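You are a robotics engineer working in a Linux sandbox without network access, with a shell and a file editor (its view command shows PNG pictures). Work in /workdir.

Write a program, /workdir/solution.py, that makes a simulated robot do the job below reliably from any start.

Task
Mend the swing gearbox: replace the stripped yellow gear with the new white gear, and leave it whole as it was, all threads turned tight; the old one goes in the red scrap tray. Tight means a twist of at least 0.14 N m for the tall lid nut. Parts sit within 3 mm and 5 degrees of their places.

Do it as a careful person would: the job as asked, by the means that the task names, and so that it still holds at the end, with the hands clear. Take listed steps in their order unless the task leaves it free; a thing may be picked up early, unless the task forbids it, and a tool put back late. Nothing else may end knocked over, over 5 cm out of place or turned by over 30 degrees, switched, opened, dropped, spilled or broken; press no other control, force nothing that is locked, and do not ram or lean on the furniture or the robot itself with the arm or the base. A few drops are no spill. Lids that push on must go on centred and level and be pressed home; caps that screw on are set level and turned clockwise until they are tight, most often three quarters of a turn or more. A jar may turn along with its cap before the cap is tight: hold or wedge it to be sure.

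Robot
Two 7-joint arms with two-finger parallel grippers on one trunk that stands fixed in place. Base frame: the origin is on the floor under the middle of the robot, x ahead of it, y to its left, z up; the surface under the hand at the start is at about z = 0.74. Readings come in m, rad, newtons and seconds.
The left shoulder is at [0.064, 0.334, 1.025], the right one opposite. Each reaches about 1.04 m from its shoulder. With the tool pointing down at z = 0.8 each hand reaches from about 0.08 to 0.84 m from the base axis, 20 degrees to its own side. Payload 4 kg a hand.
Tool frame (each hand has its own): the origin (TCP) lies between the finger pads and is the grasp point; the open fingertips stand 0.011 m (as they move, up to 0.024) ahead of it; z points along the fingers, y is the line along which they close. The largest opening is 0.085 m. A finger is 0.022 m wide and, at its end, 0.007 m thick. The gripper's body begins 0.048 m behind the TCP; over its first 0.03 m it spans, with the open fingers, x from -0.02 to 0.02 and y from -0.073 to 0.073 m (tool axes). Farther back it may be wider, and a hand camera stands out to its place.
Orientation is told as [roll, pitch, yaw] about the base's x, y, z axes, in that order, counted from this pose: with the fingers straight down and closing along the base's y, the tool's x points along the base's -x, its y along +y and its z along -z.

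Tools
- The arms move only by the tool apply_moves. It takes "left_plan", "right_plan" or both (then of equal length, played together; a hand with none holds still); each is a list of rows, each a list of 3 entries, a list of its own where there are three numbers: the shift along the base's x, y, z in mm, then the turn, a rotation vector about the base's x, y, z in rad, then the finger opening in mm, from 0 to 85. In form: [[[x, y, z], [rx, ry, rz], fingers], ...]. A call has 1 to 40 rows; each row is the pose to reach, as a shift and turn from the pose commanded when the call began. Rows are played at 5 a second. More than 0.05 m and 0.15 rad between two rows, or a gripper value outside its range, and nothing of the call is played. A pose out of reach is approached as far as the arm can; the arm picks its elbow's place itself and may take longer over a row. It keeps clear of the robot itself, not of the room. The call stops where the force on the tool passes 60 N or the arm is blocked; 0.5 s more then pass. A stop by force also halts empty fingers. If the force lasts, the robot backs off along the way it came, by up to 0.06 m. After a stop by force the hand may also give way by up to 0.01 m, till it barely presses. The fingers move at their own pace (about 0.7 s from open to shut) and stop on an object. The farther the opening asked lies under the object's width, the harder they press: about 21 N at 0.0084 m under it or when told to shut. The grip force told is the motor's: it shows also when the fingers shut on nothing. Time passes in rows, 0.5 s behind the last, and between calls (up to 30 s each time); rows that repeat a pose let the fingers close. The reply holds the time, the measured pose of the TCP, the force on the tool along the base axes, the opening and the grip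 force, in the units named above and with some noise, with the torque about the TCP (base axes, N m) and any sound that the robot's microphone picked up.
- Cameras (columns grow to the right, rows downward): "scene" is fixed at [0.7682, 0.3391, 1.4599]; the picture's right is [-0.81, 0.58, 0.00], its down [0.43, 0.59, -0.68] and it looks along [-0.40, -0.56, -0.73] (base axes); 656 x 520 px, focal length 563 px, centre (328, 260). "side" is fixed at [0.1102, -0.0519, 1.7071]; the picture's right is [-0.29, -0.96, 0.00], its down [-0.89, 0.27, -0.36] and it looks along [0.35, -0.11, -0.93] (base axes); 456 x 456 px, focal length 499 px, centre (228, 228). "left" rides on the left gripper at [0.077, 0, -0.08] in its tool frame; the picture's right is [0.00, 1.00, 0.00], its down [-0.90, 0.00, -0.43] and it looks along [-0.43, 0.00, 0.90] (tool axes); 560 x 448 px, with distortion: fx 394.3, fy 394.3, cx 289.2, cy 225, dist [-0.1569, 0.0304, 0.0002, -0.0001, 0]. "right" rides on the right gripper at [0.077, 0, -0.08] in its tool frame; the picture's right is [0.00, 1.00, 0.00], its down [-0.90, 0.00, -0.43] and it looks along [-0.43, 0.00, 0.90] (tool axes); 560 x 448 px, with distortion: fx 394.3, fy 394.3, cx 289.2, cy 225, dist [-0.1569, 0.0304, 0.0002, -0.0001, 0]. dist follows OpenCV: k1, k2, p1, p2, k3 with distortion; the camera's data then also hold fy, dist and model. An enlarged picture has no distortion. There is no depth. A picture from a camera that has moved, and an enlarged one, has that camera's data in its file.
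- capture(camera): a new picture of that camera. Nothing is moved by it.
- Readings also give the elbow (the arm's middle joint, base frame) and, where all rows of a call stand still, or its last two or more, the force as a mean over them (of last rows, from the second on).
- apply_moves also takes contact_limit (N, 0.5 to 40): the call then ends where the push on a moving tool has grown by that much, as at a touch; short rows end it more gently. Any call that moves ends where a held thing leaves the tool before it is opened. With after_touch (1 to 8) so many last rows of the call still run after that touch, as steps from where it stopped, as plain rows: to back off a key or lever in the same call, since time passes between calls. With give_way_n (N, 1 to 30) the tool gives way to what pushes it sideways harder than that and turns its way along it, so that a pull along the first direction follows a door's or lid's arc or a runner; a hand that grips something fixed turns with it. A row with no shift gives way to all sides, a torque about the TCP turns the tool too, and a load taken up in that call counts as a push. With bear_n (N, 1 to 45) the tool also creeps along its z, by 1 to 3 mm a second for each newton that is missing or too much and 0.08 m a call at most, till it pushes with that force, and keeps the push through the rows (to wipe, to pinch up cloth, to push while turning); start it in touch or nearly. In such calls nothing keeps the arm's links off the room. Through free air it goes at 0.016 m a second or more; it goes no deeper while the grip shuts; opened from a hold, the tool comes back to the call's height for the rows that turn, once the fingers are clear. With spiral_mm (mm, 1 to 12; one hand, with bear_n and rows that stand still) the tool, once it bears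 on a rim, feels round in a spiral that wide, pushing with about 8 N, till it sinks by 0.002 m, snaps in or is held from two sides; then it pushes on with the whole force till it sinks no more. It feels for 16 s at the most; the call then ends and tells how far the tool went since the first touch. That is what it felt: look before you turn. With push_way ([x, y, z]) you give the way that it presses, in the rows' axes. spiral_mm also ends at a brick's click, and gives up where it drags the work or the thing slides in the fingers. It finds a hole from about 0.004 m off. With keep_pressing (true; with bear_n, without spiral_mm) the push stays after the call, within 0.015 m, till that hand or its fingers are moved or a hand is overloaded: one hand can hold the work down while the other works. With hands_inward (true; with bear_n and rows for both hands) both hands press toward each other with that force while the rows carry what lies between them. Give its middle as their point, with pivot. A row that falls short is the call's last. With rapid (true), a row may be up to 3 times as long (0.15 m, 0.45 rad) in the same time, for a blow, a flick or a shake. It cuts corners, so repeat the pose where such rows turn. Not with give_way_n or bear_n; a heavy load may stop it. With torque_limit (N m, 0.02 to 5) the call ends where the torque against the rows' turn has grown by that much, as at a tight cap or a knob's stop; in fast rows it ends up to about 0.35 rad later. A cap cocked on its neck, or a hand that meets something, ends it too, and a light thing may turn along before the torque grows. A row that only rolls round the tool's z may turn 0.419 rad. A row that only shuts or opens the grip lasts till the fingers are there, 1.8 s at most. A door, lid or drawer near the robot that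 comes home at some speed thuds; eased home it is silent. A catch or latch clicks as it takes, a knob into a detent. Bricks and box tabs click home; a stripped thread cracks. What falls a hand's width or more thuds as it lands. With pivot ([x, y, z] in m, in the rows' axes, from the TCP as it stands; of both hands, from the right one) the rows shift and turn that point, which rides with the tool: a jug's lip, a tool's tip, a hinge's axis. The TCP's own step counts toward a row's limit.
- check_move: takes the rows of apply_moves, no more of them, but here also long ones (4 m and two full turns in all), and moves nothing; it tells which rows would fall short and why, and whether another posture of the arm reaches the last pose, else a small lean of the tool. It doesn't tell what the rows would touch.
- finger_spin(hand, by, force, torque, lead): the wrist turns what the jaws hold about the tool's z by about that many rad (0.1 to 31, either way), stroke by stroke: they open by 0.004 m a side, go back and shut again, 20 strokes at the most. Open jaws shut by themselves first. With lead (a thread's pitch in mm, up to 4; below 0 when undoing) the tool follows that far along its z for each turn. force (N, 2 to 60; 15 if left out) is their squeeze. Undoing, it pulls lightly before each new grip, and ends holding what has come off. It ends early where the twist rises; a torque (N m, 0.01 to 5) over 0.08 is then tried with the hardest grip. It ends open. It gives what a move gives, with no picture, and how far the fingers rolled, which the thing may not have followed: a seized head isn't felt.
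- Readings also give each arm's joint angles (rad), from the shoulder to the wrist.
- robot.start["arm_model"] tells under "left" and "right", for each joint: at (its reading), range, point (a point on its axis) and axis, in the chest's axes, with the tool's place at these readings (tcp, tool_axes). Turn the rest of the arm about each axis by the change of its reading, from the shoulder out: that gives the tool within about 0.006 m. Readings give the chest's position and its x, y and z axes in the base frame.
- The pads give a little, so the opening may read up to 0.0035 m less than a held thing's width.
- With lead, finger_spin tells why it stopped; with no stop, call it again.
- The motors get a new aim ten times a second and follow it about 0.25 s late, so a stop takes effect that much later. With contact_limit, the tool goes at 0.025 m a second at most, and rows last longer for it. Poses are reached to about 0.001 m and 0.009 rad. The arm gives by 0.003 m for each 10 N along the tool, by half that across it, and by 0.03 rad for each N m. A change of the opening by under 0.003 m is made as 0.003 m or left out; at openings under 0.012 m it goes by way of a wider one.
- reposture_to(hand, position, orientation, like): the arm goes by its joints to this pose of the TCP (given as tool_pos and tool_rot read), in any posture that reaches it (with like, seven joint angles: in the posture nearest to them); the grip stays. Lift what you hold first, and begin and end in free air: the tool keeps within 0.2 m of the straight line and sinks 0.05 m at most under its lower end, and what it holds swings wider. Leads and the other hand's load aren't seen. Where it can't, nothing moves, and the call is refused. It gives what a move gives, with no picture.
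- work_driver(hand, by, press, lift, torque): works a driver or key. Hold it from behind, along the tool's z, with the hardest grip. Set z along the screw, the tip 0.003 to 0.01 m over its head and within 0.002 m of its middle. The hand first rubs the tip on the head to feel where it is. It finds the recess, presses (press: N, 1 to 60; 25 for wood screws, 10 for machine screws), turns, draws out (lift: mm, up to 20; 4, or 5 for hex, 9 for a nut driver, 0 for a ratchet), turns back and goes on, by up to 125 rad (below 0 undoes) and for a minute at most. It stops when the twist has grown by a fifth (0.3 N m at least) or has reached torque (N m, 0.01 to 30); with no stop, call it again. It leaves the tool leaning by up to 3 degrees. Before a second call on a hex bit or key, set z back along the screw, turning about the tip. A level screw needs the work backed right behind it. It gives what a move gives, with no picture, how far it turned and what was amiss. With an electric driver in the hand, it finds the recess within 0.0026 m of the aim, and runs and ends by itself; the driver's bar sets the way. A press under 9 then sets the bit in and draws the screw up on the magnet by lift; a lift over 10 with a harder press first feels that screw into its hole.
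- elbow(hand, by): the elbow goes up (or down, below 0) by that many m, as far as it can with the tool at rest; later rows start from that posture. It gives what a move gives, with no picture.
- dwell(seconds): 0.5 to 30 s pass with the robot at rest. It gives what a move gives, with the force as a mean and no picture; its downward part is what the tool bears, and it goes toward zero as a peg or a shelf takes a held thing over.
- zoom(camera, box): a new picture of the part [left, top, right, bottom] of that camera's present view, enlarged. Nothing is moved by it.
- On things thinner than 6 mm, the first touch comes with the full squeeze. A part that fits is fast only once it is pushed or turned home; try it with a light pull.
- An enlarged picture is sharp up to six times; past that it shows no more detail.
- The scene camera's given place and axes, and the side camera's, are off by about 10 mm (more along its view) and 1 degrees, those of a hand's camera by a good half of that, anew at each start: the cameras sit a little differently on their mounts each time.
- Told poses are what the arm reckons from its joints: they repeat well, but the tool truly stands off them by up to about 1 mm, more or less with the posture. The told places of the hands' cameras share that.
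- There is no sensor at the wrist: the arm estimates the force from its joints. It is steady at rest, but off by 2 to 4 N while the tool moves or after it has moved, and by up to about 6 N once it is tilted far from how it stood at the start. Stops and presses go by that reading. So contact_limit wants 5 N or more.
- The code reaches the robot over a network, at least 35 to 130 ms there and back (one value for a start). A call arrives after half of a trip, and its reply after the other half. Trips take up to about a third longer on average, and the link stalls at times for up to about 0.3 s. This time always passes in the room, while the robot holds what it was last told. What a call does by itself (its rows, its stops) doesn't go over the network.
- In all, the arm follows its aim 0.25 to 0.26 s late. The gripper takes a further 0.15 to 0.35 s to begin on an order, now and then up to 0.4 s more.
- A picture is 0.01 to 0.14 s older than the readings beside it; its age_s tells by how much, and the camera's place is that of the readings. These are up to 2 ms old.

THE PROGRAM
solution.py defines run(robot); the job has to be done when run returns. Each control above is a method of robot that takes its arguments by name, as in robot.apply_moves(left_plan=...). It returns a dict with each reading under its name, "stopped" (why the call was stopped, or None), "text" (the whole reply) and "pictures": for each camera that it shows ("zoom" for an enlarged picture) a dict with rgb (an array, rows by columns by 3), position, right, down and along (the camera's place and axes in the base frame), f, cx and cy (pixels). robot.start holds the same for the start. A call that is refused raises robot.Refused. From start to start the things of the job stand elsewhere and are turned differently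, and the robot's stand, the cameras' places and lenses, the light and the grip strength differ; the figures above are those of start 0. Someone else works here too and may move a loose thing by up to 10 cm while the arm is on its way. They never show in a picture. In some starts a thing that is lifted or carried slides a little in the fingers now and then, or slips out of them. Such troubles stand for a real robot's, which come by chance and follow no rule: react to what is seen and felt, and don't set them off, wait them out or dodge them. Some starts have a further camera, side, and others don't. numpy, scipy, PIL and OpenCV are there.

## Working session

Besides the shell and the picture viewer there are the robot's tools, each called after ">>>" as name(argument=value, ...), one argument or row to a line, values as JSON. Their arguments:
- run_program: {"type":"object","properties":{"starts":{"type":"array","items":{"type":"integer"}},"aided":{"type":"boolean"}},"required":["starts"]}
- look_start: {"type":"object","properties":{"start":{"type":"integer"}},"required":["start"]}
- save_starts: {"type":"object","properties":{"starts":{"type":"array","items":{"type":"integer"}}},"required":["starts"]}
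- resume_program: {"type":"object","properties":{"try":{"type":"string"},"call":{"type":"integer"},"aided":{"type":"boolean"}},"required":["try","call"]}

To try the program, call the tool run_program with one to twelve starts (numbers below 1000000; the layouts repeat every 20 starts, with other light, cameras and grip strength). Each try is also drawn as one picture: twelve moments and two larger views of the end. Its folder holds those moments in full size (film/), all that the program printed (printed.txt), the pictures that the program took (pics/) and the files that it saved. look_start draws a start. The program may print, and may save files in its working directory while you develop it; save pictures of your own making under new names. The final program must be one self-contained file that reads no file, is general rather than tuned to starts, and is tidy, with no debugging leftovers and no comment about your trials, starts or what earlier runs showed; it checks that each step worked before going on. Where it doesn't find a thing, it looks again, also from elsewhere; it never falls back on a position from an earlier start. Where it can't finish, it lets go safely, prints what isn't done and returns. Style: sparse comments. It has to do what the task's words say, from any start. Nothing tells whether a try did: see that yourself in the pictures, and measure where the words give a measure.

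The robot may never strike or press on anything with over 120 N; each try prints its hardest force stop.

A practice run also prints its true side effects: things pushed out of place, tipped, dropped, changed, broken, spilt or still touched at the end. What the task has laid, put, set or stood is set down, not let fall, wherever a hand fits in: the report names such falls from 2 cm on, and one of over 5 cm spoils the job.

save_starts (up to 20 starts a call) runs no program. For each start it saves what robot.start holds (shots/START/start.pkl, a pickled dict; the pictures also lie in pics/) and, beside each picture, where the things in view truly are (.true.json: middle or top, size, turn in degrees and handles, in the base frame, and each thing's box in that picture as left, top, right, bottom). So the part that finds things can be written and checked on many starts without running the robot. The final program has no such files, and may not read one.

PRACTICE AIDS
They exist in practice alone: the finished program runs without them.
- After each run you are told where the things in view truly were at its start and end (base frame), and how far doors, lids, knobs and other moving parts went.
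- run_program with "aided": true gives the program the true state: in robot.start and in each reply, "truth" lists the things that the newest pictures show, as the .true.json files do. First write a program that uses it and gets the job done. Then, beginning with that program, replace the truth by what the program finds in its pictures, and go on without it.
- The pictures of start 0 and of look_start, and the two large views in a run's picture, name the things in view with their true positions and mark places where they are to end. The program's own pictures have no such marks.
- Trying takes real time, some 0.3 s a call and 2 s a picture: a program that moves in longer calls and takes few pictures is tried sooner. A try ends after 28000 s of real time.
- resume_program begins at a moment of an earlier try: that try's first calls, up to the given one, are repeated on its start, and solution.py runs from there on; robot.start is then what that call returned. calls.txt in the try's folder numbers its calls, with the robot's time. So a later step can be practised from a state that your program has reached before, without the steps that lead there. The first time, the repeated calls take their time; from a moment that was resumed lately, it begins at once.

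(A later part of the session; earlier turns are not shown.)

View /tmp/m.png

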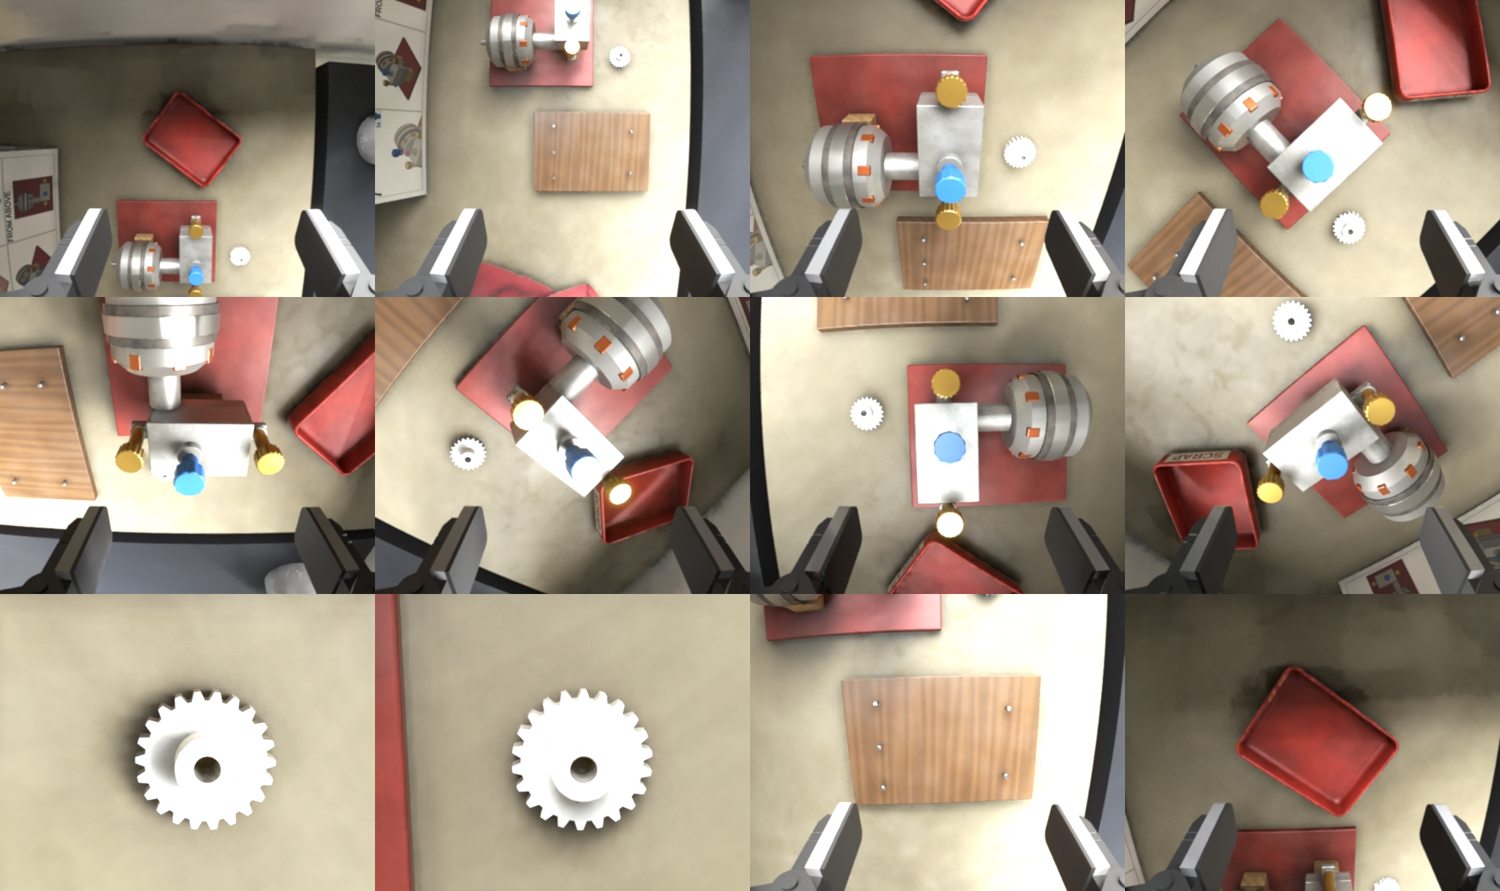

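```bash
cd /workdir; ls; ls dev runs; cat dev/xlib.py; cat dev/mk.sh
```

```text
dev
pics
runs
shots
solution.py
start0
dev:
mk.sh
mont.py
show.py
t1.py
t2.py
t3.py
truth.py
vis.py
xlib.py

runs:
002_start0
003_start0
004_start0
005_start0
006_start0
007_start0
008_start0
009_start0
010_start0
011_start0
012_start0
013_start0
014_start0
015_start0
016_start0
017_start0
018_start1
018_start7
import numpy as np, cv2, pickle
from scipy.spatial.transform import Rotation as Ro
np.set_printoptions(precision=4, suppress=True, linewidth=160)
R0 = np.diag([-1., 1., -1.])
def rpy(r=0., p=0., y=0.):
    return Ro.from_euler('xyz', [r, p, y]).as_matrix() @ R0
def proj(p, X):
    d = np.array(X) - p['position']
    z = d @ p['along']
    x, y = (d @ p['right']) / z, (d @ p['down']) / z
    if 'dist' in p:
        k = p['dist']; r2 = x*x+y*y; s = 1+k[0]*r2+k[1]*r2*r2
        x, y = x*s, y*s
    return p['cx'] + p['f'] * x, p['cy'] + p['f'] * y
LOG=open('log.txt','w')
_p=print
def print(*a): _p(*a,file=LOG,flush=True)
class Arm:
    def __init__(s, robot, side):
        s.robot, s.side = robot, side
        s.take(robot.start); s.sync(); s.grip = min(85., s.width*1000 - (8 if s.gf > 5 else 0))
    def take(s, r):
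        s.r = r
        s.p = np.array(r[s.side+'_tool_pos']); s.R = rpy(*r[s.side+'_tool_rot'])
        s.F = np.array(r[s.side+'_contact_force']); s.T = np.array(r[s.side+'_wrist_torque'])
        s.width = r[s.side+'_grip_width']; s.gf = r[s.side+'_grip_force']; s.q = np.array(r[s.side+'_joint angles'])
        return r
    def sync(s):
        s.cp, s.cR = s.p.copy(), s.R.copy()
    def log(s, tag=''):
        extra = [l for l in s.r['text'].split('\n') if not l.startswith(('left_','right_','chest','time_s','right joints'))]
        print(f"{tag:12s} t={s.r['time_s']:.1f} p={s.p*1000} rot={np.array(s.r[s.side+'_tool_rot'])} F={s.F} T={s.T} w={s.width*1000:.1f} gf={s.gf} q7={s.q[6]:.2f}", ' | '.join(e[:110] for e in extra))
    def go(s, p=None, R=None, grip=None, d=None, step=0.03, hold=1, tag=None, rstep=0.14, **kw):
        p = s.cp.copy() if p is None else np.array(p, float)
        if d is not None: p = p + np.array(d)
        R = s.cR if R is None else R
        if grip is not None: s.grip = grip
        while True:
            dp = p - s.cp; rv = Ro.from_matrix(R @ s.cR.T).as_rotvec()
            n = max(1, int(np.ceil(max(np.linalg.norm(dp)/step, np.linalg.norm(rv)/rstep)-1e-9)))
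            m = min(n, 40-hold)
            rows = [[list(dp*1000*i/n), list(rv*i/n), float(s.grip)] for i in range(1, m+1)]
            if m == n: rows += [rows[-1]]*hold
            r = s.take(s.robot.apply_moves(**{s.side+'_plan': rows}, **kw))
            c0 = s.cp
            s.cp = s.cp + dp*m/n; s.cR = Ro.from_rotvec(rv*m/n).as_matrix() @ s.cR
            if kw.get('bear_n') or kw.get('give_way_n'):
                s.sync(); break
            if r['stopped']:
                s.cp = c0 + dp*np.clip((s.p-c0)@dp/(dp@dp+1e-12),0,1); break
            if m == n: break
        if tag is not None: s.log(tag)
        return r
    def zoom(s, X, half=60, cam=None):
        cam = cam or s.side
        if cam in ('left','right'):
            R = s.R
            p = dict(position=s.p+R@[0.077,0,-0.08], right=R@[0,1,0], down=R@[-0.9028,0,-0.4302], along=R@[-0.4302,0,0.9028], f=394.3,cx=289.2,cy=225,dist=[-0.157,0.03])
            W,H = 560,448
        else:
            p = CAMS[cam]; W,H = p['size']
        u,v = proj(p, X)
        hw,hh = half, half*H/W
        u = np.clip(u,hw,W-hw); v = np.clip(v,hh,H-hh)
        return s.robot.zoom(camera=cam, box=[int(u-hw),int(v-hh),int(u+hw),int(v+hh)])
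A=np.array
CAMS = dict(scene={"position": A([0.7682, 0.3391, 1.4599]), "right": A([-0.8124, 0.5831, 0.0]), "down": A([0.4256, 0.5929, -0.6836]), "along": A([-0.3986, -0.5554, -0.7298]), "f": 562.6, "cx": 328.0, "cy": 260.0,'size':(656,520)})
def truth(r, names=None):
    for t in r.get('truth', []):
        if names is None or any(n in t['name'] for n in names):
            print('     T', t['name'], t.get('centre'), 'yaw', t.get('yaw'), 'tilt', t.get('tilt'))
def begin(robot):
    if 'right_tool_pos' not in robot.start: robot.start.update(robot.dwell(seconds=0.5))
    return Arm(robot,'right')
def spin(a, ang, dz=0., grip=None, tag=None, rstep=0.41, **kw):
    if grip is not None: a.grip=grip
    n=int(np.ceil(abs(ang)/rstep)); ax=-a.cR[:,2]
    rows=[[[0,0,dz*1000*i/n], list(ax*ang*i/n), float(a.grip)] for i in range(1,n+1)]
    r=a.take(a.robot.apply_moves(right_plan=rows,**kw))
    if r['stopped']: a.sync()
    else: a.cR=Ro.from_rotvec(ax*ang).as_matrix()@a.cR; a.cp=a.cp+[0,0,dz]
    if tag: a.log(tag)
    return r
#!/bin/bash
cat /workdir/dev/xlib.py - > /workdir/solution.py
```

```bash
cd /workdir; cat dev/vis.py; cat dev/t1.py; sed -n '/^def run/,$p' solution.py; cat dev/truth.py dev/show.py dev/mont.py
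```

```text
import numpy as np, cv2
from scipy.spatial.transform import Rotation as Ro
np.set_printoptions(precision=4, suppress=True, linewidth=160)
def rot(v): return Ro.from_rotvec(v).as_matrix()
def rz(a): return rot([0,0,a])
class View:
    def __init__(s, pic, fix=np.zeros(6)):
        s.rgb = pic['rgb']; s.f, s.c = pic['f'], np.array([pic['cx'], pic['cy']])
        s.k = np.array(pic['dist'][:4]) if 'dist' in pic else np.zeros(4)
        u,_,vt = np.linalg.svd(np.array([pic['right'], pic['down'], pic['along']]))
        s.M0, s.C0 = u@vt, np.array(pic['position'])*1000
        s.setfix(fix)
        s.img = cv2.GaussianBlur(s.rgb.astype(np.float32), (0,0), 0.8)
    def setfix(s, fix):
        s.C = s.C0 + fix[:3] @ s.M0
        s.M = rot(fix[3:]) @ s.M0
    def project(s, P):
        d = (np.atleast_2d(P) - s.C) @ s.M.T
        x, y = d[:,0]/d[:,2], d[:,1]/d[:,2]
        r2 = x*x+y*y; k1,k2,p1,p2 = s.k
        g = 1+k1*r2+k2*r2*r2
        return s.c + s.f*np.c_[x*g+2*p1*x*y+p2*(r2+2*x*x), y*g+p1*(r2+2*y*y)+2*p2*x*y]
    def ray(s, uv):
        K = np.array([[s.f,0,s.c[0]],[0,s.f,s.c[1]],[0,0,1]])
        n = cv2.undistortPointsIter(np.array(uv,float).reshape(-1,1,2), K, s.k, None, None, (3,30,1e-9)).reshape(-1,2)
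        return np.c_[n, np.ones(len(n))] @ s.M
    def onz(s, uv, z):
        d = s.ray(uv); return s.C + d*((z-s.C[2])/d[:,2])[:,None]
def cyl(r,z0,z1,x=0,y=0): return ('c', r,z0,z1,x,y)
def box(x0,x1,y0,y1,z0,z1): return ('b', x0,x1,y0,y1,z0,z1)
def outline(shape, eye, n=None):
    P,T=[],[]
    for s in shape:
        if s[0]=='c':
            _,r,z0,z1,x,y = s
            a = np.arange(48)*2*np.pi/48
            for z in (z0,z1):
                P.append(np.c_[x+r*np.cos(a), y+r*np.sin(a), np.full(48,z)]); T.append(np.c_[-np.sin(a),np.cos(a),0*a])
            b = np.arctan2(eye[1]-y, eye[0]-x); h = np.arccos(min(1, r/np.hypot(eye[0]-x,eye[1]-y)))
            for a in (b-h,b+h):
                z = z0+(z1-z0)*(np.arange(10)+.5)/10
                P.append(np.c_[np.full(10,x+r*np.cos(a)), np.full(10,y+r*np.sin(a)), z]); T.append(np.tile([0,0,1.],(10,1)))
        else:
            lim = np.array(s[1:]).reshape(3,2)
            for i in range(3):
                j,k = (i+1)%3,(i+2)%3
                m = 24 if i<2 else 8
                for a in lim[j]:
                    for b in lim[k]:
                        p = np.zeros((m,3)); p[:,i]=lim[i,0]+(lim[i,1]-lim[i,0])*(np.arange(m)+1)/(m+1); p[:,j]=a; p[:,k]=b
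                        P.append(p); T.append(np.tile(np.eye(3)[i],(m,1)))
    return np.vstack(P), np.vstack(T)
def hidden(shape, P, eye, e=0.15):
    D = eye-P; out = np.zeros(len(P),bool)
    D = np.where(np.abs(D)<1e-9,1e-9,D)
    for s in shape:
        if s[0]=='c':
            _,r,z0,z1,x,y = s
            q = P[:,:2]-[x,y]; a=(D[:,:2]**2).sum(1); b=(q*D[:,:2]).sum(1); c=(q*q).sum(1)-(r-e)**2
            disc=b*b-a*c; w=np.sqrt(np.maximum(disc,0))
            ta,tb=(z0+e-P[:,2])/D[:,2],(z1-e-P[:,2])/D[:,2]
            lo=np.maximum((-b-w)/a,np.minimum(ta,tb)); hi=np.minimum((-b+w)/a,np.maximum(ta,tb))
            out |= (disc>0)&(np.maximum(lo,0)<np.minimum(hi,1))
        else:
            lim=np.array(s[1:]).reshape(3,2)
            ta,tb=(lim[:,0]+e-P)/D,(lim[:,1]-e-P)/D
            out |= np.maximum(np.minimum(ta,tb).max(1),0)<np.minimum(np.maximum(ta,tb).min(1),1)
    return out
def search(v, uv, nrm, L, sig):
    s = np.arange(-L-1, L+1.01, 0.5); tan = nrm[:,::-1]*[1,-1]
    prof = 0
    for t in (-1.2,0,1.2):
        q = (uv[:,None]+s[None,:,None]*nrm[:,None]+t*tan[:,None]).astype(np.float32)
        prof = prof+cv2.remap(v.img,q[...,0],q[...,1],cv2.INTER_CUBIC,borderMode=cv2.BORDER_REPLICATE)/3
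    g = np.linalg.norm(prof[:,2:]-prof[:,:-2],axis=2); s=s[1:-1]
    peak = (g[:,1:-1]>=g[:,:-2])&(g[:,1:-1]>g[:,2:])
    i = np.argmax(peak*np.sqrt(g[:,1:-1])*np.exp(-0.5*(s[1:-1]/sig)**2),1)+1
    k=np.arange(len(i)); a,b,c=g[k,i-1],g[k,i],g[k,i+1]
    d = s[i]+0.25*np.clip((a-c)/np.minimum(a-2*b+c,-1e-6),-1,1)
    return d, b*peak[k,i-1]
def fit(views, model, x0, prior, sched, occl=None, fixidx=None, verbose=False):
    """model(x)->(shape,R,t). x[fixidx] = mount correction"""
    x=np.array(x0,float); x0=x.copy(); prior=np.array(prior,float)
    def uvs(x,v):
        if fixidx is not None: v.setfix(x[fixidx])
        shape,R,t = model(x); eye=(v.C-t)@R
        P,T = outline(shape,eye)
        return P,T,shape,R,t,eye
    for L in sched:
        A=np.diag(1/prior**2); b=(x0-x)/prior**2; stats=[]
        for v in views:
            P,T,shape,R,t,eye=uvs(x,v)
            W=P@R.T+t
            uv=v.project(W); tv=v.project(W+0.2*T@R.T)-uv
            H,Wd=v.rgb.shape[:2]
            ok=~hidden(shape,P,eye)&(uv[:,0]>4)&(uv[:,0]<Wd-5)&(uv[:,1]>4)&(uv[:,1]<H-5)&((W-v.C)@v.M[2]>20)
            if occl: ok&=~occl(v,W,eye,P)
            if ok.sum()<5: continue
            n=tv[ok][:,::-1]*[1,-1]; n/=np.linalg.norm(n,axis=1)[:,None]; uv=uv[ok]
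            d,g=search(v,uv,n,L,L*0.6)
            w=np.clip((g-4)/16,0,1)/(1+(d/(0.3*L))**2)**2
            J=np.zeros((len(uv),len(x)))
            for i in range(len(x)):
                h=prior[i]*1e-3; xx=x.copy(); xx[i]+=h
                P2,_,_,R2,t2,_=uvs(xx,v)
                J[:,i]=((v.project(P2[ok]@R2.T+t2)-uv)*n).sum(1)/h
            uvs(x,v)
            s2=(0.5*L)**2
            A+=J.T@(J*w[:,None])/s2; b+=J.T@(w*d)/s2
            v.dbg=(uv,n,d,w); stats.append((np.sqrt((w*d*d).sum()/w.sum()),w.mean()))
        x+=np.linalg.solve(A,b)
    for v in views: uvs(x,v)
    if verbose: print(np.array(stats).T)
    return x, np.sqrt(np.diag(np.linalg.inv(A)))
def draw(v, scale=2):
    im=cv2.resize(v.rgb,None,fx=scale,fy=scale,interpolation=cv2.INTER_CUBIC)
    uv,n,d,w=v.dbg
    for p,ww in zip(uv,w):
        cv2.circle(im,tuple(int(round(c)) for c in (p+.5)*scale-.5),1,(0,255,0) if ww>.4 else (255,0,255),-1)
    return im
import pickle,sys; sys.path.insert(0,'/workdir/dev')
from vis import *
from PIL import Image
D=pickle.load(open('/workdir/runs/008_start0/cal.pkl','rb'))
for d in D[:6]:
    p=d['pic']; M=np.array([p['right'],p['down'],p['along']])
    print((p['position']-d['p'])@d['R']*1000, (M@d['R']).ravel())
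V=[View(d['pic']) for d in D]
names='fx fy fz rx ry rz X Y Z yaw hw y0 y1 ztop rk zk0 rn zn0 yn1 yn2 zn1 px0 px1 py0 py1 pz'.split()
x0=[0,0,0,0,0,0,390,-150,740,0, 23,-43,29,88,10,110,10,92,42,-56,102, -36,134,-72,78,8]
pr=[5,5,5,.02,.02,.02,2,2,2,.01, 1,2,2,3,.5,2,.5,2,1,1,.01,2,2,2,2,3]
def model(x):
    X,Y,Z,yaw,hw,y0,y1,zt,rk,zk0,rn,zn0,yn1,yn2,zn1,px0,px1,py0,py1,pz=x[6:]
    return [box(-hw,hw,y0,y1,50,zt),cyl(rk,zk0,124),cyl(rn,zn0,zn1,0,yn1),cyl(rn,zn0,zn1,0,yn2),box(px0,px1,py0,py1,0,pz)],rz(yaw),np.array([X,Y,Z])
def occl(v,W,eye,P): return hidden([box(20,135,-22,62,10,112)],P,eye)
x,sd=fit(V[:13],model,x0,pr,[16,16,12,12,8,8,6,6,4,4,3,3,2,2,2],occl,slice(0,6),True)
for n,a,b in zip(names,x,sd): print(n,round(a,4),round(b,4),end='; ')
Image.fromarray(np.hstack([draw(V[i])[:,200:1100] for i in (7,10)])).save('/tmp/m.png')
def run(robot):
    T={t['name']:t for t in robot.start['truth']}
    l=Arm(robot,'left'); l.go([0.28,0.50,1.13],step=0.045)
    a = Arm(robot, 'right')
    data=[]
    def shot(tag,X=None,half=100):
        r=robot.capture(camera='right') if X is None else a.zoom(X,half)
        for t in r['truth']: T[t['name']]=t
        data.append(dict(tag=tag,p=a.p,R=a.R,q=a.q,pic=list(r['pictures'].values())[0],w=a.width)); a.log(tag); return r
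    def aim(C,yaw,tilt,dist,roll=0):
        R=Ro.from_euler('z',yaw).as_matrix()@rpy(roll,tilt,0)
        return np.array(C)-R@[-0.43,0,0.903]*dist-R@[0.077,0,-0.0805],R
    h=np.pi/2
    p,R=aim([0.39,-0.30,0.74],h,0.35,0.44)
    a.take(robot.reposture_to(hand='right', position=list(p), orientation=[0,0.35,h], like=[0.1,0.2,0,1.6,0,1.2,-1.7])); a.sync(); a.cp=p; a.cR=R; print(a.q)
    shot('survey')
    a.go(*aim([0.39,0.04,0.74],h,0.35,0.44),step=0.045,hold=2); shot('survey')
    C=np.array(T['gearbox lid']['centre'])+[0,0,0.014]
    for yaw,tilt,roll in [(h,0,0),(h+0.8,0.4,0),(2*h,-0.15,0),(2*h+0.8,0.0,0.3),(3*h,0.4,0),(3*h+0.9,0,0)]:
        a.go(*aim(C,yaw,tilt,0.19,roll),step=0.045,hold=2); shot('cal')
    a.go(d=[0,0,0.03]); spin(a,-2.0)
    G=np.array(T['new white gear']['centre'])
    a.go(*aim(G,2*h,0.3,0.25),step=0.045,hold=2); shot('gear',G,70)
    a.go(*aim(G,h,0.3,0.25),step=0.045,hold=2); shot('gear',G,70)
    a.go(*aim(T['gearbox parts board']['centre'],h,0.2,0.26),step=0.045,hold=2); shot('board')
    a.go(*aim(T['red scrap tray']['centre'],h,0.2,0.26),step=0.045,hold=2); shot('tray')
    pickle.dump((data,T),open('cal.pkl','wb'))
import json,glob
def truth(s):
    seen={}
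    for f in glob.glob(f'/workdir/shots/{s}/pics/*.true.json'):
        d=json.load(open(f))
        for t in d['things']:
            k=(t['name'],tuple(t.get('centre',t.get('top'))))
            seen[k]=t
    return [seen[k] for k in sorted(seen)]
if __name__=='__main__':
  for s in range(20):
    print('---',s, [f.split('_')[-1] for f in glob.glob(f'/workdir/shots/{s}/pics/*.png')])
    for t in truth(s):
        if t['name'] in('scrap',): continue
        print('  ',t['name'],t.get('centre'),t['size'],t['yaw'],t.get('foot_top_z'))
import pickle,numpy as np,sys,glob
from PIL import Image
R=sorted(glob.glob('/workdir/runs/*'))[-1]
D=pickle.load(open(R+'/cal.pkl','rb'))
ims=[d['pic']['rgb'][:444] for d in D]
while len(ims)%4: ims.append(ims[0]*0)
M=np.vstack([np.hstack(ims[i:i+4]) for i in range(0,len(ims),4)])
Image.fromarray(M).resize((1600,M.shape[0]*1600//M.shape[1])).save('/tmp/m.png')
import sys
from PIL import Image
def mont(files,out,cols,size=None):
    ims=[Image.open(f).convert('RGB') for f in files]
    if size: ims=[i.resize((size,int(size*i.height/i.width)),Image.LANCZOS) for i in ims]
    w=max(i.width for i in ims);h=max(i.height for i in ims)
    rows=(len(ims)+cols-1)//cols
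    M=Image.new('RGB',(w*cols,h*rows))
    for k,i in enumerate(ims): M.paste(i,((k%cols)*w,(k//cols)*h))
    M.save(out)
if __name__=='__main__':
    out=sys.argv[1];cols=int(sys.argv[2]);size=int(sys.argv[3])
    mont(sys.argv[4:],out,cols,size or None)
```

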